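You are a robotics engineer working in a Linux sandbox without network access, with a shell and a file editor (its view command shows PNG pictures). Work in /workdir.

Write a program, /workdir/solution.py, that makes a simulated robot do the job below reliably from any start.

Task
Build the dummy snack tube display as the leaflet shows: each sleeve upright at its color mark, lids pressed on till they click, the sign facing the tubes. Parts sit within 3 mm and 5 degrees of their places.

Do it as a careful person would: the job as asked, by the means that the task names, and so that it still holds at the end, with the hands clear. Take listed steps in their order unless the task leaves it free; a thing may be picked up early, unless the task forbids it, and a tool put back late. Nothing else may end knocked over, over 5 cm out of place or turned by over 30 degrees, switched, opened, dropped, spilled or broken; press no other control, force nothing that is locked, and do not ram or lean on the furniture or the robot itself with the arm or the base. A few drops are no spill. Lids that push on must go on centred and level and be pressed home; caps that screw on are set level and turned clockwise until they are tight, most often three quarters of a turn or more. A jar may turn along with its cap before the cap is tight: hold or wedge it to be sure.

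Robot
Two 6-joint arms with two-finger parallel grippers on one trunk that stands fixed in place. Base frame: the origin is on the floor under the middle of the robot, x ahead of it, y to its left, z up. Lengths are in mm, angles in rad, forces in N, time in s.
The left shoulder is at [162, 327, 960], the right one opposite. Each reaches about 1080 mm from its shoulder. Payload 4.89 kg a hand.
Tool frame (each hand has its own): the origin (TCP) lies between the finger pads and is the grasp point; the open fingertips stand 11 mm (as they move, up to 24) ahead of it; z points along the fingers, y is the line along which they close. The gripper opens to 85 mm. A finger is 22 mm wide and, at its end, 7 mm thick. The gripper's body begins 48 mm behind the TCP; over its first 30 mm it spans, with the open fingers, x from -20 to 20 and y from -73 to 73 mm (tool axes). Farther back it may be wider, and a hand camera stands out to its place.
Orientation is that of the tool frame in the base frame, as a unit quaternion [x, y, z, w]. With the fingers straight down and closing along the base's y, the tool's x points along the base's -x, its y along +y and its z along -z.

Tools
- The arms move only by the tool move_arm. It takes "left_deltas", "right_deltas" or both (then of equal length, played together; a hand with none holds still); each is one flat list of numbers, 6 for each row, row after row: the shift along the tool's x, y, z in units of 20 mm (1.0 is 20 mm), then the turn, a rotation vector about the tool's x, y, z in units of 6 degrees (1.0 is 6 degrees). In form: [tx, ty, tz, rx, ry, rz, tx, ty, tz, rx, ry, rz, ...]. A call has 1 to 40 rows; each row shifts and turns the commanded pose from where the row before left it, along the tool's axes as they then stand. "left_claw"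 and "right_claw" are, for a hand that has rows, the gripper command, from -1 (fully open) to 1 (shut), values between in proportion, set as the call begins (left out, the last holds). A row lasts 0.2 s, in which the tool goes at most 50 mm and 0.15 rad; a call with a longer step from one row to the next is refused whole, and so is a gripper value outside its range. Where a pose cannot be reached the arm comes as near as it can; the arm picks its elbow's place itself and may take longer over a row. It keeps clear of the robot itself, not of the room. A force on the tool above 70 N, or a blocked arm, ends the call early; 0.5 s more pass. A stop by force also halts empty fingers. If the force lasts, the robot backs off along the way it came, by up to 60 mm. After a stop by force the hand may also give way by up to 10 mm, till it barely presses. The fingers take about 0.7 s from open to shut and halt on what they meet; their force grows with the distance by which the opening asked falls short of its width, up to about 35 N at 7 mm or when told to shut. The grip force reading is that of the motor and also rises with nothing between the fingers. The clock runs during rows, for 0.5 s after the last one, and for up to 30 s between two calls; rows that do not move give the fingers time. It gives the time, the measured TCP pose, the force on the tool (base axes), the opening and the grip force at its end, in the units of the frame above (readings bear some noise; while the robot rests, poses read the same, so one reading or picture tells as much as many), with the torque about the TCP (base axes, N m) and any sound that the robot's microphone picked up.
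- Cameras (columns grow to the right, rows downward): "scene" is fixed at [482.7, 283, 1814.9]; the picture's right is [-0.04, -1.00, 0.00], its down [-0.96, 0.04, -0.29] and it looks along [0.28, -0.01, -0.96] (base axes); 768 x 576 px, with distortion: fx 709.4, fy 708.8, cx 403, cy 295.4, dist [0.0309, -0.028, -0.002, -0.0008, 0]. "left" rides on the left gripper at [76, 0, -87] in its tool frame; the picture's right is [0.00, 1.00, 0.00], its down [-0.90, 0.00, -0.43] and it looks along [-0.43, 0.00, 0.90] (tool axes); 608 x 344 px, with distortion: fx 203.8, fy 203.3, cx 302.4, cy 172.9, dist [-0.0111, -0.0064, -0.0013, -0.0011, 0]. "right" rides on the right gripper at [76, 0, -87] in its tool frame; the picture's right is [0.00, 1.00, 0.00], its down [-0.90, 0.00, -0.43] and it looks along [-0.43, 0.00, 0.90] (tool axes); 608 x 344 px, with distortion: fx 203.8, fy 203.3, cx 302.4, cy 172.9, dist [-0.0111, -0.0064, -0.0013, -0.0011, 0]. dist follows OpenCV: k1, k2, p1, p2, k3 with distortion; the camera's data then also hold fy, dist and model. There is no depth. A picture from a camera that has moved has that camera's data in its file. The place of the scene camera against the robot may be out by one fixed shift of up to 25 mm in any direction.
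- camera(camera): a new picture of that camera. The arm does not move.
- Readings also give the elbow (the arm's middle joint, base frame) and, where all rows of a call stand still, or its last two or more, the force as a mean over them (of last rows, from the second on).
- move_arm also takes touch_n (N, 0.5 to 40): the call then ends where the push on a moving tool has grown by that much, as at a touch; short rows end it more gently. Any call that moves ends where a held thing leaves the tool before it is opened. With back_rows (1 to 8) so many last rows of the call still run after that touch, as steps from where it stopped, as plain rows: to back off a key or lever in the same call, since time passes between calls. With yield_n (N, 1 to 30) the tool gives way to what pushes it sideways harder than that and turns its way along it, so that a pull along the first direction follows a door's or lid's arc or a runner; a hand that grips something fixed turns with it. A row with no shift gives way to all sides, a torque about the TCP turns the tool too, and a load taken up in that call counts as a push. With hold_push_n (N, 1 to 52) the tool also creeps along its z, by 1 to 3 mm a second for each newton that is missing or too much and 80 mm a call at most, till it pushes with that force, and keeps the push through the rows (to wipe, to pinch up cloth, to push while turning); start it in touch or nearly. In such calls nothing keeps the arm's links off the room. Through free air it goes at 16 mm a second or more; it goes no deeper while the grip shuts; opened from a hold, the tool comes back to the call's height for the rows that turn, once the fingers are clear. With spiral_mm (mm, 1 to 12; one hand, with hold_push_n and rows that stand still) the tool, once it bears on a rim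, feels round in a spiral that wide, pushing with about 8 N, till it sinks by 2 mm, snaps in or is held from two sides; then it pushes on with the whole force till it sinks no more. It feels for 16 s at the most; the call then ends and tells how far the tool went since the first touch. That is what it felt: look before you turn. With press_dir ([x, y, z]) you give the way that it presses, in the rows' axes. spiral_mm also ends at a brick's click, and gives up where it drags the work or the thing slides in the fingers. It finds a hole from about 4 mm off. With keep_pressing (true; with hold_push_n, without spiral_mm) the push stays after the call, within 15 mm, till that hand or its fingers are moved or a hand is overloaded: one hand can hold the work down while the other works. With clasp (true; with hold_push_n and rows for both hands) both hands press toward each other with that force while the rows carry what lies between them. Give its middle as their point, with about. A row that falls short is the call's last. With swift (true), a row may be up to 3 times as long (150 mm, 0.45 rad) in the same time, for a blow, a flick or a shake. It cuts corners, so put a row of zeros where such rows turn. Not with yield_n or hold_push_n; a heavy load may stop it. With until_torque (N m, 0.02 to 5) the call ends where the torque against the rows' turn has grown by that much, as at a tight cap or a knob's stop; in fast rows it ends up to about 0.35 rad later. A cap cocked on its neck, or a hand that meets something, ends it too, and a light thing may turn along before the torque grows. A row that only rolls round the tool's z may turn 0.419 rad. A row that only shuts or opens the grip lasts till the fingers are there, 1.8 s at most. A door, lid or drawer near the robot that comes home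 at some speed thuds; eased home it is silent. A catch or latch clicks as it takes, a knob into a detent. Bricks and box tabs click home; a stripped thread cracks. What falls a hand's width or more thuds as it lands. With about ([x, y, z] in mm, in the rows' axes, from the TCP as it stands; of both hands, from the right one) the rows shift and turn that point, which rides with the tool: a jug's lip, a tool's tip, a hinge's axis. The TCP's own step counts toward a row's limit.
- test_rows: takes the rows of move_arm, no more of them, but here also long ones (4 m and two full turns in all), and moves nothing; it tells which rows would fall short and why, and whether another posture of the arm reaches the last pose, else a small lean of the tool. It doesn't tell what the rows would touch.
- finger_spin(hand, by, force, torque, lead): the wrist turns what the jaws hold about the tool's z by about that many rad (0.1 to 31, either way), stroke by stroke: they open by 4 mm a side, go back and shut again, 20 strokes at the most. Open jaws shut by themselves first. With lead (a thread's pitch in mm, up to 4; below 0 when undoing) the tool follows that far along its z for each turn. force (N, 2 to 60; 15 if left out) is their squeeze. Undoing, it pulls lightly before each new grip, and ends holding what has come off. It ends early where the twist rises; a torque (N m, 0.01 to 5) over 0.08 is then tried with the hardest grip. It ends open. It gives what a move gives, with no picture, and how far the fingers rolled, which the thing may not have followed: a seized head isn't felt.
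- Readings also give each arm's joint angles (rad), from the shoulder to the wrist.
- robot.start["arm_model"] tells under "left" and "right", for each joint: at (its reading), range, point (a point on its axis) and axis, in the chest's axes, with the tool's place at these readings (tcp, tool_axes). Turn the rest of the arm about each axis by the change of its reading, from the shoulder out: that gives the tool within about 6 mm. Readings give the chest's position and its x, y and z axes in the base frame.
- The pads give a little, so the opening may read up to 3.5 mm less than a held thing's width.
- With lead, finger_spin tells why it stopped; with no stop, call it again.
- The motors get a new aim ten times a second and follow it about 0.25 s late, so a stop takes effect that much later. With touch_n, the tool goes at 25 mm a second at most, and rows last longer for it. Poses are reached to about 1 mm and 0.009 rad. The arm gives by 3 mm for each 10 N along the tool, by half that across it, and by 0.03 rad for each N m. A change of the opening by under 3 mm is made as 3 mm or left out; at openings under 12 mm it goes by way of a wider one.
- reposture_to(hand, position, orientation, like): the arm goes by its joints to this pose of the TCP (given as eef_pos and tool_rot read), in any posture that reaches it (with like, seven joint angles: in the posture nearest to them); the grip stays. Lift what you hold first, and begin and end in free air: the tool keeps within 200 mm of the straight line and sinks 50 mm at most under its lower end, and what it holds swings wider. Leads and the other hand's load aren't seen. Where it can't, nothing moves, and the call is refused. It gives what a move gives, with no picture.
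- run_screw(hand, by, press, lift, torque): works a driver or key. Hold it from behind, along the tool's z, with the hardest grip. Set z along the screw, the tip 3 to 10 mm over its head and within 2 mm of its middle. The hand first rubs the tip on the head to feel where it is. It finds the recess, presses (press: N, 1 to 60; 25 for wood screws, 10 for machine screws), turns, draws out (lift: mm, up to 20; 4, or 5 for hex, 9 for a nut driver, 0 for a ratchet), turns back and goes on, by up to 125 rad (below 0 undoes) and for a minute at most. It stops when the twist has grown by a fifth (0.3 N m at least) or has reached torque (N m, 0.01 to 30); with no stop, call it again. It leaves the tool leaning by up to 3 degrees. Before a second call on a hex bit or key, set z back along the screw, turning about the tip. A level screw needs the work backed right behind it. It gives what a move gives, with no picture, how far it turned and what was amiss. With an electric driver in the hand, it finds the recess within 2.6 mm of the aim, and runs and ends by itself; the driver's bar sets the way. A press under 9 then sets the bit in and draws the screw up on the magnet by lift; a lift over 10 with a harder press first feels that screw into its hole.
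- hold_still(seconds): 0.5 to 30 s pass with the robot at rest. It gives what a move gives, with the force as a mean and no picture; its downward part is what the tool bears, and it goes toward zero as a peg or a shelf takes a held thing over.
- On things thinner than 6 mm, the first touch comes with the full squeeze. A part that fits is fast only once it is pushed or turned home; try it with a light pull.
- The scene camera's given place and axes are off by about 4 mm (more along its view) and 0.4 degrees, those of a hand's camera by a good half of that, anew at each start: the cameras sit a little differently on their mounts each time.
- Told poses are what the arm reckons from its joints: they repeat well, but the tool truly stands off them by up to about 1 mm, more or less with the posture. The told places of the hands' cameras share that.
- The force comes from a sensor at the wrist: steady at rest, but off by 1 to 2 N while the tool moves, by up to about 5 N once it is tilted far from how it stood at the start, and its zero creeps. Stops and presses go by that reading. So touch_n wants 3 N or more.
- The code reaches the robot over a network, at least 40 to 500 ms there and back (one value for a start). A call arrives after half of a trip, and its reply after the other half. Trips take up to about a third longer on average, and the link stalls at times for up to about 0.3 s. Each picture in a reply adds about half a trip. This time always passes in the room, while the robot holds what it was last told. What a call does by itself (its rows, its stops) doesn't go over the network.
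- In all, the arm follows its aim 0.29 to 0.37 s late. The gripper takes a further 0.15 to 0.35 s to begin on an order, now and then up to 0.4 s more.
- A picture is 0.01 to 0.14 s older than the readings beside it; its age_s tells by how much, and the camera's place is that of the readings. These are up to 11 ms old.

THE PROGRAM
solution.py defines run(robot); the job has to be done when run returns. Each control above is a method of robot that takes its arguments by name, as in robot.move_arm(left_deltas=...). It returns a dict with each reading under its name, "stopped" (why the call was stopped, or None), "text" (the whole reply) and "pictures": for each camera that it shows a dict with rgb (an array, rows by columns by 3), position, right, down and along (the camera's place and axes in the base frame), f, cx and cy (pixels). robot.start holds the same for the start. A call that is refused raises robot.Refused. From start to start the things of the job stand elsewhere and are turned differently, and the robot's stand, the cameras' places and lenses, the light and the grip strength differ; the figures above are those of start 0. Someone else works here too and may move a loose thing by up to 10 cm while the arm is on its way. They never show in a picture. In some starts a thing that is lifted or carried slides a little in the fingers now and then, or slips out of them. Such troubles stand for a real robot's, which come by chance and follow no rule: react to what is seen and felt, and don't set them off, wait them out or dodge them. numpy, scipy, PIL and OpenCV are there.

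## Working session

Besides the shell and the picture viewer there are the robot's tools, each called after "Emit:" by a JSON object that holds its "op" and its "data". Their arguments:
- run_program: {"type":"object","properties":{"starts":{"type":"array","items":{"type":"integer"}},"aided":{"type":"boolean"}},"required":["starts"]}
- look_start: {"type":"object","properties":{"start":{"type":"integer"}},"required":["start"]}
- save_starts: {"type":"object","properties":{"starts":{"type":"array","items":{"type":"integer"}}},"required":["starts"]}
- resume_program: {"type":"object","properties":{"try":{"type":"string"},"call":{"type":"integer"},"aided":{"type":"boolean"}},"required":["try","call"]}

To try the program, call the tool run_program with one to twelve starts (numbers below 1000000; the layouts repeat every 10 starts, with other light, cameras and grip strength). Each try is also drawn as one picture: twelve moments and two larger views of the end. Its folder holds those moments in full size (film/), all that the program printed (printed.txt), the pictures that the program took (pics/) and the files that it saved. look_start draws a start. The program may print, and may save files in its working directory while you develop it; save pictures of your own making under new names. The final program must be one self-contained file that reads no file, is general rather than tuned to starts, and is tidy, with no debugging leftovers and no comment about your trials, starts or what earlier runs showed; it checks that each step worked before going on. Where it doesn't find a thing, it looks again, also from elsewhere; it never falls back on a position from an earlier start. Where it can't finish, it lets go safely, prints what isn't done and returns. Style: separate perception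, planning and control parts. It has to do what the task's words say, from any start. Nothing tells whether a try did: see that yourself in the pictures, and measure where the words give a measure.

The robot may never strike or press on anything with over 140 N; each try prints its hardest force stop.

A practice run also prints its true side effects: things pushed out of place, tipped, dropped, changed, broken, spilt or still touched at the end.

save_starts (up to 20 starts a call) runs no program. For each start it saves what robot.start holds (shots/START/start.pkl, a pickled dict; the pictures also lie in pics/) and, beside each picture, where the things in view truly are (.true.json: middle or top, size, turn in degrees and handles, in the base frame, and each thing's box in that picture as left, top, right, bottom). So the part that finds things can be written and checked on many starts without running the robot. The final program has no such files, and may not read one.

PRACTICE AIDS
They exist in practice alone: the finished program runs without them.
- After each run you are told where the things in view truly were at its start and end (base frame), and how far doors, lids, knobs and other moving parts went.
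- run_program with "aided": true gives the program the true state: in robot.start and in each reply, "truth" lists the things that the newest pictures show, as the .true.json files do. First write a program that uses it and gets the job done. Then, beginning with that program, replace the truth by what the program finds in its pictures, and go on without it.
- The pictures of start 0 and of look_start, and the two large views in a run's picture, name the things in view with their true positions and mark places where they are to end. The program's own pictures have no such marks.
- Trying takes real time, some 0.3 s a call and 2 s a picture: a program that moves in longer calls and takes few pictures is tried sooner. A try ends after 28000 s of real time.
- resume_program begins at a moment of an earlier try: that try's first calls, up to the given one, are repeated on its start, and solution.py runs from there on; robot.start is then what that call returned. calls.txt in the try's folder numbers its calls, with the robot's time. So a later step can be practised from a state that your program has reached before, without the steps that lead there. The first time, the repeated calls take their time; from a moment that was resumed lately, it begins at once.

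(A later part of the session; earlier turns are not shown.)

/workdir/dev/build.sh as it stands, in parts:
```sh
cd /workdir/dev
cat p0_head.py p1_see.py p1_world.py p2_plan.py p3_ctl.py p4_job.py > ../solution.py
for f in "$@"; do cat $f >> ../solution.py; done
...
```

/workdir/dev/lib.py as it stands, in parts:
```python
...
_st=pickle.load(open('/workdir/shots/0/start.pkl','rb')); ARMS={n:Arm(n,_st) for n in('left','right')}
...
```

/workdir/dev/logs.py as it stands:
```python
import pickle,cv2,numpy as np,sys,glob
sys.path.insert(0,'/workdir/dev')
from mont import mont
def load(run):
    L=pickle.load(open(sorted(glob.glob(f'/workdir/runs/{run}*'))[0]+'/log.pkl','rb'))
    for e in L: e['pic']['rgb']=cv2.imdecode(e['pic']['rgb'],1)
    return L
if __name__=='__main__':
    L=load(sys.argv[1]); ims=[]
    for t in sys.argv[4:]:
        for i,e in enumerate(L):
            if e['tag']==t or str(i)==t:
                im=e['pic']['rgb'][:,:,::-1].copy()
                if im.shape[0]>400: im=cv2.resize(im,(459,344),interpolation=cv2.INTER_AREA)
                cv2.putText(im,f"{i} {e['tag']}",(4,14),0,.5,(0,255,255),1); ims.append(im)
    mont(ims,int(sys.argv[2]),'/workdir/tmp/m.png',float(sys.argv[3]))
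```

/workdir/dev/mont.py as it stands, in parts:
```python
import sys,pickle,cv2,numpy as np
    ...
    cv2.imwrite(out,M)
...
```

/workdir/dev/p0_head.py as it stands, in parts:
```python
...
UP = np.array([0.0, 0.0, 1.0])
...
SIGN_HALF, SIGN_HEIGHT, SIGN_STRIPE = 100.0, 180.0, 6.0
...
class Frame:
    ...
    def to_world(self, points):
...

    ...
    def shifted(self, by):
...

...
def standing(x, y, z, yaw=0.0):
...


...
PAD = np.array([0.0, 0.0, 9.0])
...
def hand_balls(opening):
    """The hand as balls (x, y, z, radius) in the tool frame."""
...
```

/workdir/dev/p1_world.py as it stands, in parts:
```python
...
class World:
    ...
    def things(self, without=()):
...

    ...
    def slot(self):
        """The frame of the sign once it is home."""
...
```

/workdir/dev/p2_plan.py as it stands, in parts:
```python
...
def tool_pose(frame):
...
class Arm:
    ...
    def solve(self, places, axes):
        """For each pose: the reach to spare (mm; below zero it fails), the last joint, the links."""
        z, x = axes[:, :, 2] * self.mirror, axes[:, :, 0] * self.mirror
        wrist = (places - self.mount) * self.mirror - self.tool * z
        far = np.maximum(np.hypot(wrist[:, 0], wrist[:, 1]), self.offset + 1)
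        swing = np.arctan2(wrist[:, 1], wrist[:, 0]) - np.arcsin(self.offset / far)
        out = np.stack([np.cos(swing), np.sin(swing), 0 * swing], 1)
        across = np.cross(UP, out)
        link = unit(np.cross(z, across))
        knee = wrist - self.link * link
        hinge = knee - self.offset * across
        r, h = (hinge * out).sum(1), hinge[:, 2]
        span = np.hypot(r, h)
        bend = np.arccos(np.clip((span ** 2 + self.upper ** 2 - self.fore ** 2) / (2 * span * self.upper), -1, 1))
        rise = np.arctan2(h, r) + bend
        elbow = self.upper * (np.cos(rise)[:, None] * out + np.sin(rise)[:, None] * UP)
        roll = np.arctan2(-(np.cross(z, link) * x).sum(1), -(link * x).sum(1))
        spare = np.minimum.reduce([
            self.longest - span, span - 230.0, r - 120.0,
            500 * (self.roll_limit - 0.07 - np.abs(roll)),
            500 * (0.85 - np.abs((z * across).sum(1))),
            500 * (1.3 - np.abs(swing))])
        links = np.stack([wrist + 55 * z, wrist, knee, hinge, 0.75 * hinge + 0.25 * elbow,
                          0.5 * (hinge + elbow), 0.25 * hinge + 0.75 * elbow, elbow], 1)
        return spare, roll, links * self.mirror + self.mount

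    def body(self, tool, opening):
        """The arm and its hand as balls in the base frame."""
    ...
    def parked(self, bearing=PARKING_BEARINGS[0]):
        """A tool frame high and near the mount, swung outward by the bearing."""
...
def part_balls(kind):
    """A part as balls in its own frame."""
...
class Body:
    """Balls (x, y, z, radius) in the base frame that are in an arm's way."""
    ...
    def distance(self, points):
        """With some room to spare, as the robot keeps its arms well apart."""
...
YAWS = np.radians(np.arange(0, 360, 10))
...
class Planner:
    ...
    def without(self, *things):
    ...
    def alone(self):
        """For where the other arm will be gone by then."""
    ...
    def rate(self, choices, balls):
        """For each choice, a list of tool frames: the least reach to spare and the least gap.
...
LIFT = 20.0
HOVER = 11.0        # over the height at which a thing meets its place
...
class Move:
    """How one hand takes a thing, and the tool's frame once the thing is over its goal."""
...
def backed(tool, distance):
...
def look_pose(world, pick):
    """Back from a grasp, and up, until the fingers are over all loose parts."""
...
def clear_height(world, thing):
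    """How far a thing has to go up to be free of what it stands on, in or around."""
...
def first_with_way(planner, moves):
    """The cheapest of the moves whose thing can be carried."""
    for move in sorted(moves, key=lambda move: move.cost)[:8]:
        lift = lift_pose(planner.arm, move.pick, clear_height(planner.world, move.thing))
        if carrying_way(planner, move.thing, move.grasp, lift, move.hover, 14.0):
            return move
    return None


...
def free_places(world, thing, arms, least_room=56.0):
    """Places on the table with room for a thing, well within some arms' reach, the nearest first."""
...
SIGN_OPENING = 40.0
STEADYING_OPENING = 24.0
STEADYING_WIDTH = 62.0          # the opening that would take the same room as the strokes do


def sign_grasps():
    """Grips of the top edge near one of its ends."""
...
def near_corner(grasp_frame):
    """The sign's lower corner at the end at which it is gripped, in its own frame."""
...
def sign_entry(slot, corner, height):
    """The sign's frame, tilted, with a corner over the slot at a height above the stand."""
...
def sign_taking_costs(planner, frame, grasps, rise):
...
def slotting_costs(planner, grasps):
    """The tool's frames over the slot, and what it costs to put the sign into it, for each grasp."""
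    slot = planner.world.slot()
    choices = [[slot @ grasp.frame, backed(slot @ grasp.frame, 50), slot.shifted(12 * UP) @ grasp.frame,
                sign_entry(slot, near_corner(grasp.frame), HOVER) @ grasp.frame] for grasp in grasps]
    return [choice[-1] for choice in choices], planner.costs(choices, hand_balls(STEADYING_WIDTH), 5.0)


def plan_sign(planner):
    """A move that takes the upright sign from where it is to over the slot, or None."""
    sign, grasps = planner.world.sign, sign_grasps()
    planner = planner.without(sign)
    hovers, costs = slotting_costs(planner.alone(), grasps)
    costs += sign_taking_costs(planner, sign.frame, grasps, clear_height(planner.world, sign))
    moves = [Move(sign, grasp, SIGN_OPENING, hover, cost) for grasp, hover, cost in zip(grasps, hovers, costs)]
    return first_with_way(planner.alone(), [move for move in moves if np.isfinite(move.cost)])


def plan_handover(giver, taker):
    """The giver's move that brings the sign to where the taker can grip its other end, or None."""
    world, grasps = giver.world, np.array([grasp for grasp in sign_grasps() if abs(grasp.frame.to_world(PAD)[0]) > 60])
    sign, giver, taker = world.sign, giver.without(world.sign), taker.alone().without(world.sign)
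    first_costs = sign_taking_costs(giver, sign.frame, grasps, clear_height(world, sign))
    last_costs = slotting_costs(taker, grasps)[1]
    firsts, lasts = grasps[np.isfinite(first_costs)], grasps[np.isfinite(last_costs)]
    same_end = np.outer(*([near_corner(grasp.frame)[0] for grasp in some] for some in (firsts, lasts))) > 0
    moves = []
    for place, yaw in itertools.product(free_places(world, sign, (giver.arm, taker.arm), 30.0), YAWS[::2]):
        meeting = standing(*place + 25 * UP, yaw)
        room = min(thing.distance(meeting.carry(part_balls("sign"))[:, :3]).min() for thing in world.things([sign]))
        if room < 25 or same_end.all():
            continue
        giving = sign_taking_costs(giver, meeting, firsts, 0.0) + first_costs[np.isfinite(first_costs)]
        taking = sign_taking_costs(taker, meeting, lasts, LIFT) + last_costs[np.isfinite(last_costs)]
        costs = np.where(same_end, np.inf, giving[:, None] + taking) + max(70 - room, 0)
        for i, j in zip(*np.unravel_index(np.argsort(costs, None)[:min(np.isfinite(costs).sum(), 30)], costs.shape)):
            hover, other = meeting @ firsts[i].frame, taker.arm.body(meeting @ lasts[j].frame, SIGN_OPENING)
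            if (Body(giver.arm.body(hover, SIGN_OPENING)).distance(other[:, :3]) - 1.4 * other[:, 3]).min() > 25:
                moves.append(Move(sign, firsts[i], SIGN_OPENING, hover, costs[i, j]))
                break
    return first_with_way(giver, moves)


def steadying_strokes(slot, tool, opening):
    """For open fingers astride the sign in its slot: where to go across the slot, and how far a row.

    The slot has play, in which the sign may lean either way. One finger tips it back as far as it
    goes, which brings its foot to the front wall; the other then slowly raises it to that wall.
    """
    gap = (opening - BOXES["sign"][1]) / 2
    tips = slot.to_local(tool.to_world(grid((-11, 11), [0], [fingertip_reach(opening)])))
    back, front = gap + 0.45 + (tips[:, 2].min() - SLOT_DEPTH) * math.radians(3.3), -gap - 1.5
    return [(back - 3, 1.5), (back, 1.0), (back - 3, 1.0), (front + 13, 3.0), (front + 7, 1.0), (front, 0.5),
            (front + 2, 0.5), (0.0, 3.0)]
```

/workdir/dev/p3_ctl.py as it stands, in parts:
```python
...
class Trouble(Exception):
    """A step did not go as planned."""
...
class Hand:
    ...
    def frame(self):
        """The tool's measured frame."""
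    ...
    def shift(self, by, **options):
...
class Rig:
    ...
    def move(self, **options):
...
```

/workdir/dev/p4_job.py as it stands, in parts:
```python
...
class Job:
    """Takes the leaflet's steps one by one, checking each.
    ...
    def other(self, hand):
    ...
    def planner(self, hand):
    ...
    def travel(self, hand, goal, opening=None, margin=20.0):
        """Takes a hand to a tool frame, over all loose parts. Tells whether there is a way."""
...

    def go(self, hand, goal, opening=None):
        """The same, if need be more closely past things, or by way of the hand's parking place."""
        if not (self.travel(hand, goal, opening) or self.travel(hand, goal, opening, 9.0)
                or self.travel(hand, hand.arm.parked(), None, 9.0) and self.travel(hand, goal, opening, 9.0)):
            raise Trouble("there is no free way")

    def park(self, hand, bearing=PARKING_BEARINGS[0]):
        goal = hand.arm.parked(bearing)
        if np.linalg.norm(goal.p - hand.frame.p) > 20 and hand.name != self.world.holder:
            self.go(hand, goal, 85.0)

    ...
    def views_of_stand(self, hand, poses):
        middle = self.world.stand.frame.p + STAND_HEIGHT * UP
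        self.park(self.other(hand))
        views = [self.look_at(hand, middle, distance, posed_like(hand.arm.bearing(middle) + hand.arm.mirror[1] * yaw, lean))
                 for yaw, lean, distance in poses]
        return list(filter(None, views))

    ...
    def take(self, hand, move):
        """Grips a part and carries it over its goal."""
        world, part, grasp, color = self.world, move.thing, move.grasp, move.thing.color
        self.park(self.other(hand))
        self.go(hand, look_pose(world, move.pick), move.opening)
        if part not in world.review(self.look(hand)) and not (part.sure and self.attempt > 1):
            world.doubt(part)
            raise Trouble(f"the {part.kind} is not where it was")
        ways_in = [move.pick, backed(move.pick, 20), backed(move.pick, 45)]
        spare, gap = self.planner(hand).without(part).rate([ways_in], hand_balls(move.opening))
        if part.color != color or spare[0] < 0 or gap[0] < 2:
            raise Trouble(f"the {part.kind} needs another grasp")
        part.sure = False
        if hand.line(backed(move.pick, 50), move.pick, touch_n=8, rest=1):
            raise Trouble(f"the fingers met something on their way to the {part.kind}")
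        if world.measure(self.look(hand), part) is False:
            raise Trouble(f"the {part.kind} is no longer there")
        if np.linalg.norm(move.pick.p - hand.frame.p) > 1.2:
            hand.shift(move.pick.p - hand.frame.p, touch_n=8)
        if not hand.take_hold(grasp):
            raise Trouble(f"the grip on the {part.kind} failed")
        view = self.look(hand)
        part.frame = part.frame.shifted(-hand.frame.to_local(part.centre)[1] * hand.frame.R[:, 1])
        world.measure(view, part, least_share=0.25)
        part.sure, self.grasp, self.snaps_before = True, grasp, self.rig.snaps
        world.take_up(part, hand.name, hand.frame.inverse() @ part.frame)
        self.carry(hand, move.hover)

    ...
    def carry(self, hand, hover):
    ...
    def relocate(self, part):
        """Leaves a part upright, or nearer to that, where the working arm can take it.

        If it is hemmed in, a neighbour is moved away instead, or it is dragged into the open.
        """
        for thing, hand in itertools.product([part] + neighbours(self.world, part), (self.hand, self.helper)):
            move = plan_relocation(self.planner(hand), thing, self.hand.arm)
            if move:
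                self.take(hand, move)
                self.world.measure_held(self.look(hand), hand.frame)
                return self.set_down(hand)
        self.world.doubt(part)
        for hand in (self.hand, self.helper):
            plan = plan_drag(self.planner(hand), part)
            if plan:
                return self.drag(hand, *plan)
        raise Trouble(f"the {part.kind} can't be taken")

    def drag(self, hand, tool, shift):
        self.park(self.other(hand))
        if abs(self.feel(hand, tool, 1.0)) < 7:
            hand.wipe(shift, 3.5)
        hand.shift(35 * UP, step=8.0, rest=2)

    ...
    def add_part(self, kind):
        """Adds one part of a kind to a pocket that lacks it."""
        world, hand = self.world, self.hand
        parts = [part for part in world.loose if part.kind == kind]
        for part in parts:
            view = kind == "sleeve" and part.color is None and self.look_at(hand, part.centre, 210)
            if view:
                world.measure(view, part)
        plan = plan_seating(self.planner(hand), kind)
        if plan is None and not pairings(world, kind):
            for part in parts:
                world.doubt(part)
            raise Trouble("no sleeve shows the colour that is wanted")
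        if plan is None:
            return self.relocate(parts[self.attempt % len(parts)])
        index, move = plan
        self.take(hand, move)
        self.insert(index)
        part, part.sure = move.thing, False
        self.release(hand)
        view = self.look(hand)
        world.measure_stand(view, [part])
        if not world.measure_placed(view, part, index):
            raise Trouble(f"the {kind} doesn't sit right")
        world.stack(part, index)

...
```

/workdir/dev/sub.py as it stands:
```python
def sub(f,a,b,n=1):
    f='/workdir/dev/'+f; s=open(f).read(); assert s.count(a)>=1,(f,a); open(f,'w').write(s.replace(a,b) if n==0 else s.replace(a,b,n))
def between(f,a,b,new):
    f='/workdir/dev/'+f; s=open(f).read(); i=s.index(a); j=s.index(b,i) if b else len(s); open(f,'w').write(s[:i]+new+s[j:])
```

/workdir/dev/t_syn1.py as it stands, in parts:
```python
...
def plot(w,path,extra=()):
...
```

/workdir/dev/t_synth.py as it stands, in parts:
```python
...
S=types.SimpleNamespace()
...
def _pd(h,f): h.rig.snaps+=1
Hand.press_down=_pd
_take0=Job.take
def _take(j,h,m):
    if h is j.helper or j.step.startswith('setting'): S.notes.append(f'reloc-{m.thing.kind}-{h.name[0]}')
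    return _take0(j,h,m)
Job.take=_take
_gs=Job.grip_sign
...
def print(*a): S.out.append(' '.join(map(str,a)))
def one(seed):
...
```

```bash
cd /workdir/dev; python3 - <<'E'
from sub import *
sub('p2_plan.py','''STEADYING_WIDTH = 62.0          # the opening that would take the same room as the strokes do
''','''STEADYING_SPAN = (-13.0, 20.0)  # of the strokes, across the slot
''')
sub('p2_plan.py','''    choices = [[slot @ grasp.frame, backed(slot @ grasp.frame, 50), slot.shifted(12 * UP) @ grasp.frame,
                sign_entry(slot, near_corner(grasp.frame), HOVER) @ grasp.frame] for grasp in grasps]
    return [choice[-1] for choice in choices], planner.costs(choices, hand_balls(STEADYING_WIDTH), 5.0)
''','''    shifts = [12 * UP] + [across * slot.R[:, 1] for across in STEADYING_SPAN]
    choices = [[sign_entry(slot, near_corner(grasp.frame), HOVER) @ grasp.frame, backed(slot @ grasp.frame, 50)]
               + [slot.shifted(shift) @ grasp.frame for shift in shifts] for grasp in grasps]
    return [choice[0] for choice in choices], planner.costs(choices, hand_balls(STEADYING_OPENING), 5.0)
''')
sub('p2_plan.py','''    moves = [Move(sign, grasp, SIGN_OPENING, hover, cost) for grasp, hover, cost in zip(grasps, hovers, costs)]
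    return first_with_way(planner.alone(), [move for move in moves if np.isfinite(move.cost)])
''','''    moves = [Move(sign, grasp, SIGN_OPENING, hover, cost) for grasp, hover, cost in zip(grasps, hovers, costs)]
    return first_with_way(planner.alone(), moves)


def arm_gaps(*sides):
    """For two (arm, tool frames): the gap between the arms at each pair of their frames."""
    bodies = (np.array([arm.body(tool, SIGN_OPENING) for tool in tools]) for arm, tools in sides)
    firsts, lasts = (balls[:, balls[0, :, 3] > 20] for balls in bodies)
    balls = lasts.reshape(-1, 4)
    gaps = [Body(first).distance(balls[:, :3]) - 1.4 * balls[:, 3] for first in firsts]
    return np.reshape(gaps, (len(firsts), len(lasts), -1)).min(2)
''')
sub('p2_plan.py','''    for move in sorted(moves, key=lambda move: move.cost)[:8]:''','''    for move in sorted((move for move in moves if np.isfinite(move.cost)), key=lambda move: move.cost)[:8]:''')
between('p2_plan.py','def plan_handover(','def steadying_strokes','''def plan_handover(giver, taker):
    """The giver's move that brings the sign to where the taker can grip its other end, or None."""
    world, sign = giver.world, giver.world.sign
    giver, taker = giver.without(sign), taker.alone().without(sign)
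    grasps = np.array([grasp for grasp in sign_grasps() if abs(grasp.frame.to_world(PAD)[0]) > 60])
    ends = np.array([near_corner(grasp.frame)[0] for grasp in grasps])
    first_costs = sign_taking_costs(giver, sign.frame, grasps, clear_height(world, sign))
    last_costs = slotting_costs(taker, grasps)[1]
    moves = []
    for place, yaw in itertools.product(free_places(world, sign, (giver.arm, taker.arm), 30.0), YAWS[::2]):
        meeting = standing(*place + 25 * UP, yaw)
        room = min(thing.distance(meeting.carry(part_balls("sign"))[:, :3]).min() for thing in world.things([sign]))
        if room < 25:
            continue
        giving = first_costs + sign_taking_costs(giver, meeting, grasps, 0.0) + max(70 - room, 0)
        taking = last_costs + sign_taking_costs(taker, meeting, grasps, LIFT)
        for end in (-SIGN_HALF, SIGN_HALF):
            firsts, lasts = np.isfinite(giving) & (ends == end), np.isfinite(taking) & (ends != end)
            if firsts.any() and lasts.any():
                hovers, picks = ([meeting @ grasp.frame for grasp in grasps[some]] for some in (firsts, lasts))
                gaps = arm_gaps((giver.arm, hovers), (taker.arm, picks))
                costs = giving[firsts] + np.where(gaps > 25, taking[lasts], np.inf).min(1)
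                moves.append(Move(sign, grasps[firsts][costs.argmin()], SIGN_OPENING, hovers[costs.argmin()], costs.min()))
    return first_with_way(giver, moves)


''')
E
grep -n "def between" -A8 sub.py; grep -n "def steadying_strokes" p2_plan.py
timeout 560 python3 t_sgn.py 0 200 > ../tmp/sgn1.txt 2>&1; wc -l ../tmp/sgn1.txt; grep  handover ../tmp/sgn1.txt | awk '{print $NF}' | tr '\n' ' '; grep -E "FAIL|x[0-9]|short|Error" ../tmp/sgn1.txt | cut -c1-220
```

```text
3:def between(f,a,b,new):
4-    f='/workdir/dev/'+f; s=open(f).read(); i=s.index(a); j=s.index(b,i) if b else len(s); open(f,'w').write(s[:i]+new+s[j:])
697:def steadying_strokes(slot, tool, opening):
200 ../tmp/sgn1.txt
6s 9s 9s 8s 7s 12s 10s 9s 10s 10s 12s 9s 6s 8s 9s 12s 10s 6s 10s 7s 9s 10s 11s 12s 11s 9s 9s 8s 9s 7s 9s 9s 10s 9s 6s 11s 8s 128 FAIL st789,-387@4 sg439,-661@136 r8 l3  3s setting up the sign: the sign can't be taken x10; Not done: the sign. x1
```

```bash
cd /workdir/dev; cat > t_tmp.py <<'E'
import t_sgn, t_synth as T, builtins
from t_synth import *
P=builtins.print
st=pickle.load(open('/workdir/shots/0/start.pkl','rb')); P(st['arm_model']['left']['range'])
G=plan_handover.__globals__
_sc=G['slotting_costs']; _st=G['sign_taking_costs']
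def rolls(pl,tools): 
    s,r,_=pl.arm.solve(np.array([t.p for t in tools]),np.array([t.R for t in tools])); return sorted(set(np.degrees(r).round().astype(int).tolist()))
def sc(pl,g):
    o=_sc(pl,g)
    if pl.attempt==0: P('slot',pl.arm.name,np.isfinite(o[1]).sum(),len(g),rolls(pl,o[0]))
    return o
def stc(pl,f,g,r):
    o=_st(pl,f,g,r)
    if f is pl.world.sign.frame and pl.attempt==0: P('take',pl.arm.name,np.isfinite(o).sum(),len(g),rolls(pl,[f@x.frame for x in g]))
    return o
G['slotting_costs']=sc; G['sign_taking_costs']=stc
for s in map(int,sys.argv[1:]): P(T.one(s))
E
python3 t_tmp.py 128 2>&1 | cut -c1-300 | head -20
```

```text
[[-2.96706, 2.96706], [-1.65806, 1.95477], [0.0, 0.0], [0.03491, 2.86234], [-1.15192, 4.76475], [-2.96706, 2.96706], [-3.05433, 3.05433]]
slot right 61 164 [-10, -9, -8, -7, -6, -5, -4, -3, -2, 170, 171, 172, 173, 174, 175, 176, 177, 178]
take right 65 164 [-12, -11, -10, -9, -8, -7, -6, -5, -4, -3, -2, 168, 169, 170, 171, 172, 173, 174, 175, 176, 177, 178]
take left 0 84 [-172, -169, -167, -166, -165, -163, -162, -161, -160, -159, -158, 8, 11, 13, 14, 15, 17, 18, 19, 20, 21, 22]
slot right 31 84 [-10, -9, -8, -7, -6, -5, -4, -3, -2, 170, 171, 172, 173, 174, 175, 176, 177, 178]
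128 FAIL st789,-387@4 sg439,-661@136 r8 l3  3s setting up the sign: the sign can't be taken x10; Not done: the sign. x1
```

```bash
cd /workdir/dev; cat > t_tmp.py <<'E'
from lib import *
import glob
E=[]
for d in sorted(glob.glob('/workdir/runs/041_*'))+sorted(glob.glob('/workdir/runs/047_*')):
    log=pickle.load(open(d+'/log.pkl','rb'))
    for e in log:
        r=e['readings']
        for n in ARMS:
            if e['cam']!=n: continue
            R=Rotation.from_quat(r[n+'_tool_rot']).as_matrix(); p=np.array(r[n+'_eef_pos'])
            roll=ARMS[n].solve(p[None],R[None])[1][0]; q=r[n+'_joint angles'][6]
            E.append((n=='left',roll,q))
E=np.array(E)
for l in (0,1):
    e=E[E[:,0]==l]; s=np.sign((e[:,1]*e[:,2]).sum()); d=e[:,1]*s-e[:,2]
    print(l,len(e),s,d.mean(),d.std(),np.abs(d).max(),np.abs(e[:,2]).max())
E
python3 t_tmp.py
```

```text
0 290 1.0 0.0003252786959585357 0.0009520195120529672 0.0033033072076451564 2.92
1 1018 1.0 -0.00034622460673210435 0.0010893286364928078 0.004699276918008977 2.95
```

```bash
cd /workdir/dev; python3 - <<'E'
from sub import *
sub('p2_plan.py','500 * (self.roll_limit - 0.07 - np.abs(roll)),','150 * (self.roll_limit - 0.02 - np.abs(roll)),')
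E
python3 t_sgn.py x 128 96 149 ; python3 t_synth.py x 149 82 | cut -c1-200; timeout 500 python3 t_sgn.py 200 480 > ../tmp/sgn1.txt 2>&1; wc -l ../tmp/sgn1.txt; grep -c handover ../tmp/sgn1.txt; grep -E "FAIL|x[0-9]|short|Error" ../tmp/sgn1.txt | cut -c1-220
```

```text
128 ok st789,-387@4 sg439,-661@136 r8 l3  2s 
149 ok st808,302@-100 sg779,-124@147 l8 r3  1s 
96 ok st832,336@17 sg767,-135@151 l8 r3  6s 
82 ok st865,338@-102 sg825,-135@-120 l8 r3 handover sceneview  20s 
149 FAIL st808,302@-100 sg794,-105@170 l8 r3  54s adding a lid: there is no free way x1; adding a lid: the lid can't be taken x9; Not done: lid 1, the press on lid 1, the sign. x1
264 ../tmp/sgn1.txt
55
```

```bash
cd /workdir/dev; cat > t_tmp.py <<'E'
import t_synth as T, builtins
from t_synth import *
import t_syn1
P=builtins.print
_go=Job.go
def go(j,h,goal,opening=None):
    try: return _go(j,h,goal,opening)
    except Trouble:
        P('nogo',h.name,tool_pose(h.aim).round(2),tool_pose(goal).round(2),j.planner(h).rate([[goal]],hand_balls(h.opening)),[f.name for f in traceback.extract_stack() if hasattr(Job,f.name)]); raise
Job.go=go
_dr=Job.drag
def dr(j,h,tool,shift): P('drag',h.name,tool_pose(tool).round(2),shift.round()); return _dr(j,h,tool,shift)
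Job.drag=dr
P(T.one(149)); w=S.job.world
for p in w.loose: P('  ',p.kind,p.frame.p[:2].round(),[int(np.linalg.norm((a.mount-p.frame.p)[:2])) for a in ARMS.values()],'leaf',int(w.leaflet.distance(p.centre)))
cv2.imwrite('/workdir/tmp/m.png',cv2.resize(t_syn1.plot(w,0),None,fx=.6,fy=.6,interpolation=cv2.INTER_AREA))
E
python3 t_tmp.py
```

```text
drag right [956.75 -83.48 780.15   1.57   0.79   0.  ] [-21. -36.   0.]
nogo right [ 373.53 -634.46 1099.9    -0.      0.      0.  ] [956.75 -83.48 810.15   1.57   0.79   0.  ] (array([10.7]), array([-6.96])) ['run', 'try_step', 'add_part', 'relocate', 'drag', 'go']
149 FAIL st808,302@-100 sg794,-105@170 l8 r3  49s adding a lid: there is no free way x1; adding a lid: the lid can't be taken x9; Not done: lid 1, the press on lid 1, the sign. x1
   lid [953. -81.] [1023, 954] leaf 114
```

View /workdir/tmp/m.png

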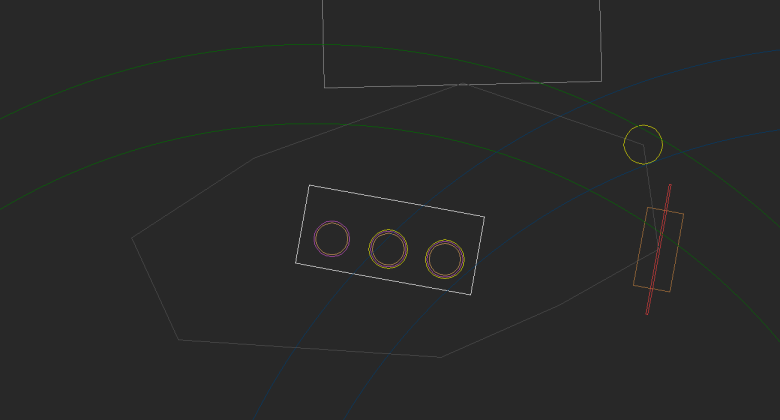

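```bash
cd /workdir/dev; python3 - <<'E'
from sub import *
between('p4_job.py','    def go(self, hand, goal, opening=None):','    def park(','''    def go(self, hand, goal, opening):
        """The same, if need be more closely past things, or by way of the hand's parking place."""
        if self.travel(hand, goal, opening) or self.travel(hand, goal, opening, 9.0):
            return
        if not (self.travel(hand, hand.arm.parked(), min(opening, hand.opening), 9.0)
                and self.travel(hand, goal, opening, 9.0)):
            raise Trouble("there is no free way")

''')
sub('p4_job.py','''        self.park(self.other(hand))
        self.go(hand, look_pose(world, move.pick), move.opening)
        if part not in''','''        self.go(hand, look_pose(world, move.pick), move.opening)
        if part not in''')
sub('p4_job.py','''(self.hand, self.helper)):
            move = plan_relocation''','''(self.hand, self.helper)):
            self.park(self.other(hand))
            move = plan_relocation''')
sub('p4_job.py','''    def drag(self, hand, tool, shift):
        self.park(self.other(hand))
''','''    def drag(self, hand, tool, shift):
''')
sub('p4_job.py','''        parts = [part for part in world.loose if part.kind == kind]
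        for part in parts:
            view''','''        parts = [part for part in world.loose if part.kind == kind]
        self.park(self.helper)
        for part in parts:
            view''')
sub('t_synth.py',"Hand.press_down=_pd\n","""Hand.press_down=_pd
_drag0=Job.drag
def _drag(j,h,tool,shift):
    part=min(j.world.loose,key=lambda p:np.linalg.norm(p.centre-tool.p)); _drag0(j,h,tool,shift); part.frame=part.frame.shifted(0.7*shift); S.notes.append('drag')
Job.drag=_drag
""")
E
python3 t_tmp.py; (nohup python3 t_synth.py 1000 1100 > /workdir/tmp/synth2.txt 2>&1 &)
```

```text
drag right [956.75 -83.48 780.15   1.57   0.79   0.  ] [-21. -36.   0.]
drag right [ 939.31 -107.95  780.15    1.57    0.79    0.  ] [ -7. -41.   0.]
149 ok st808,302@-100 sg794,-105@170 l8 r3 drag reloc-lid-r  30s 
```

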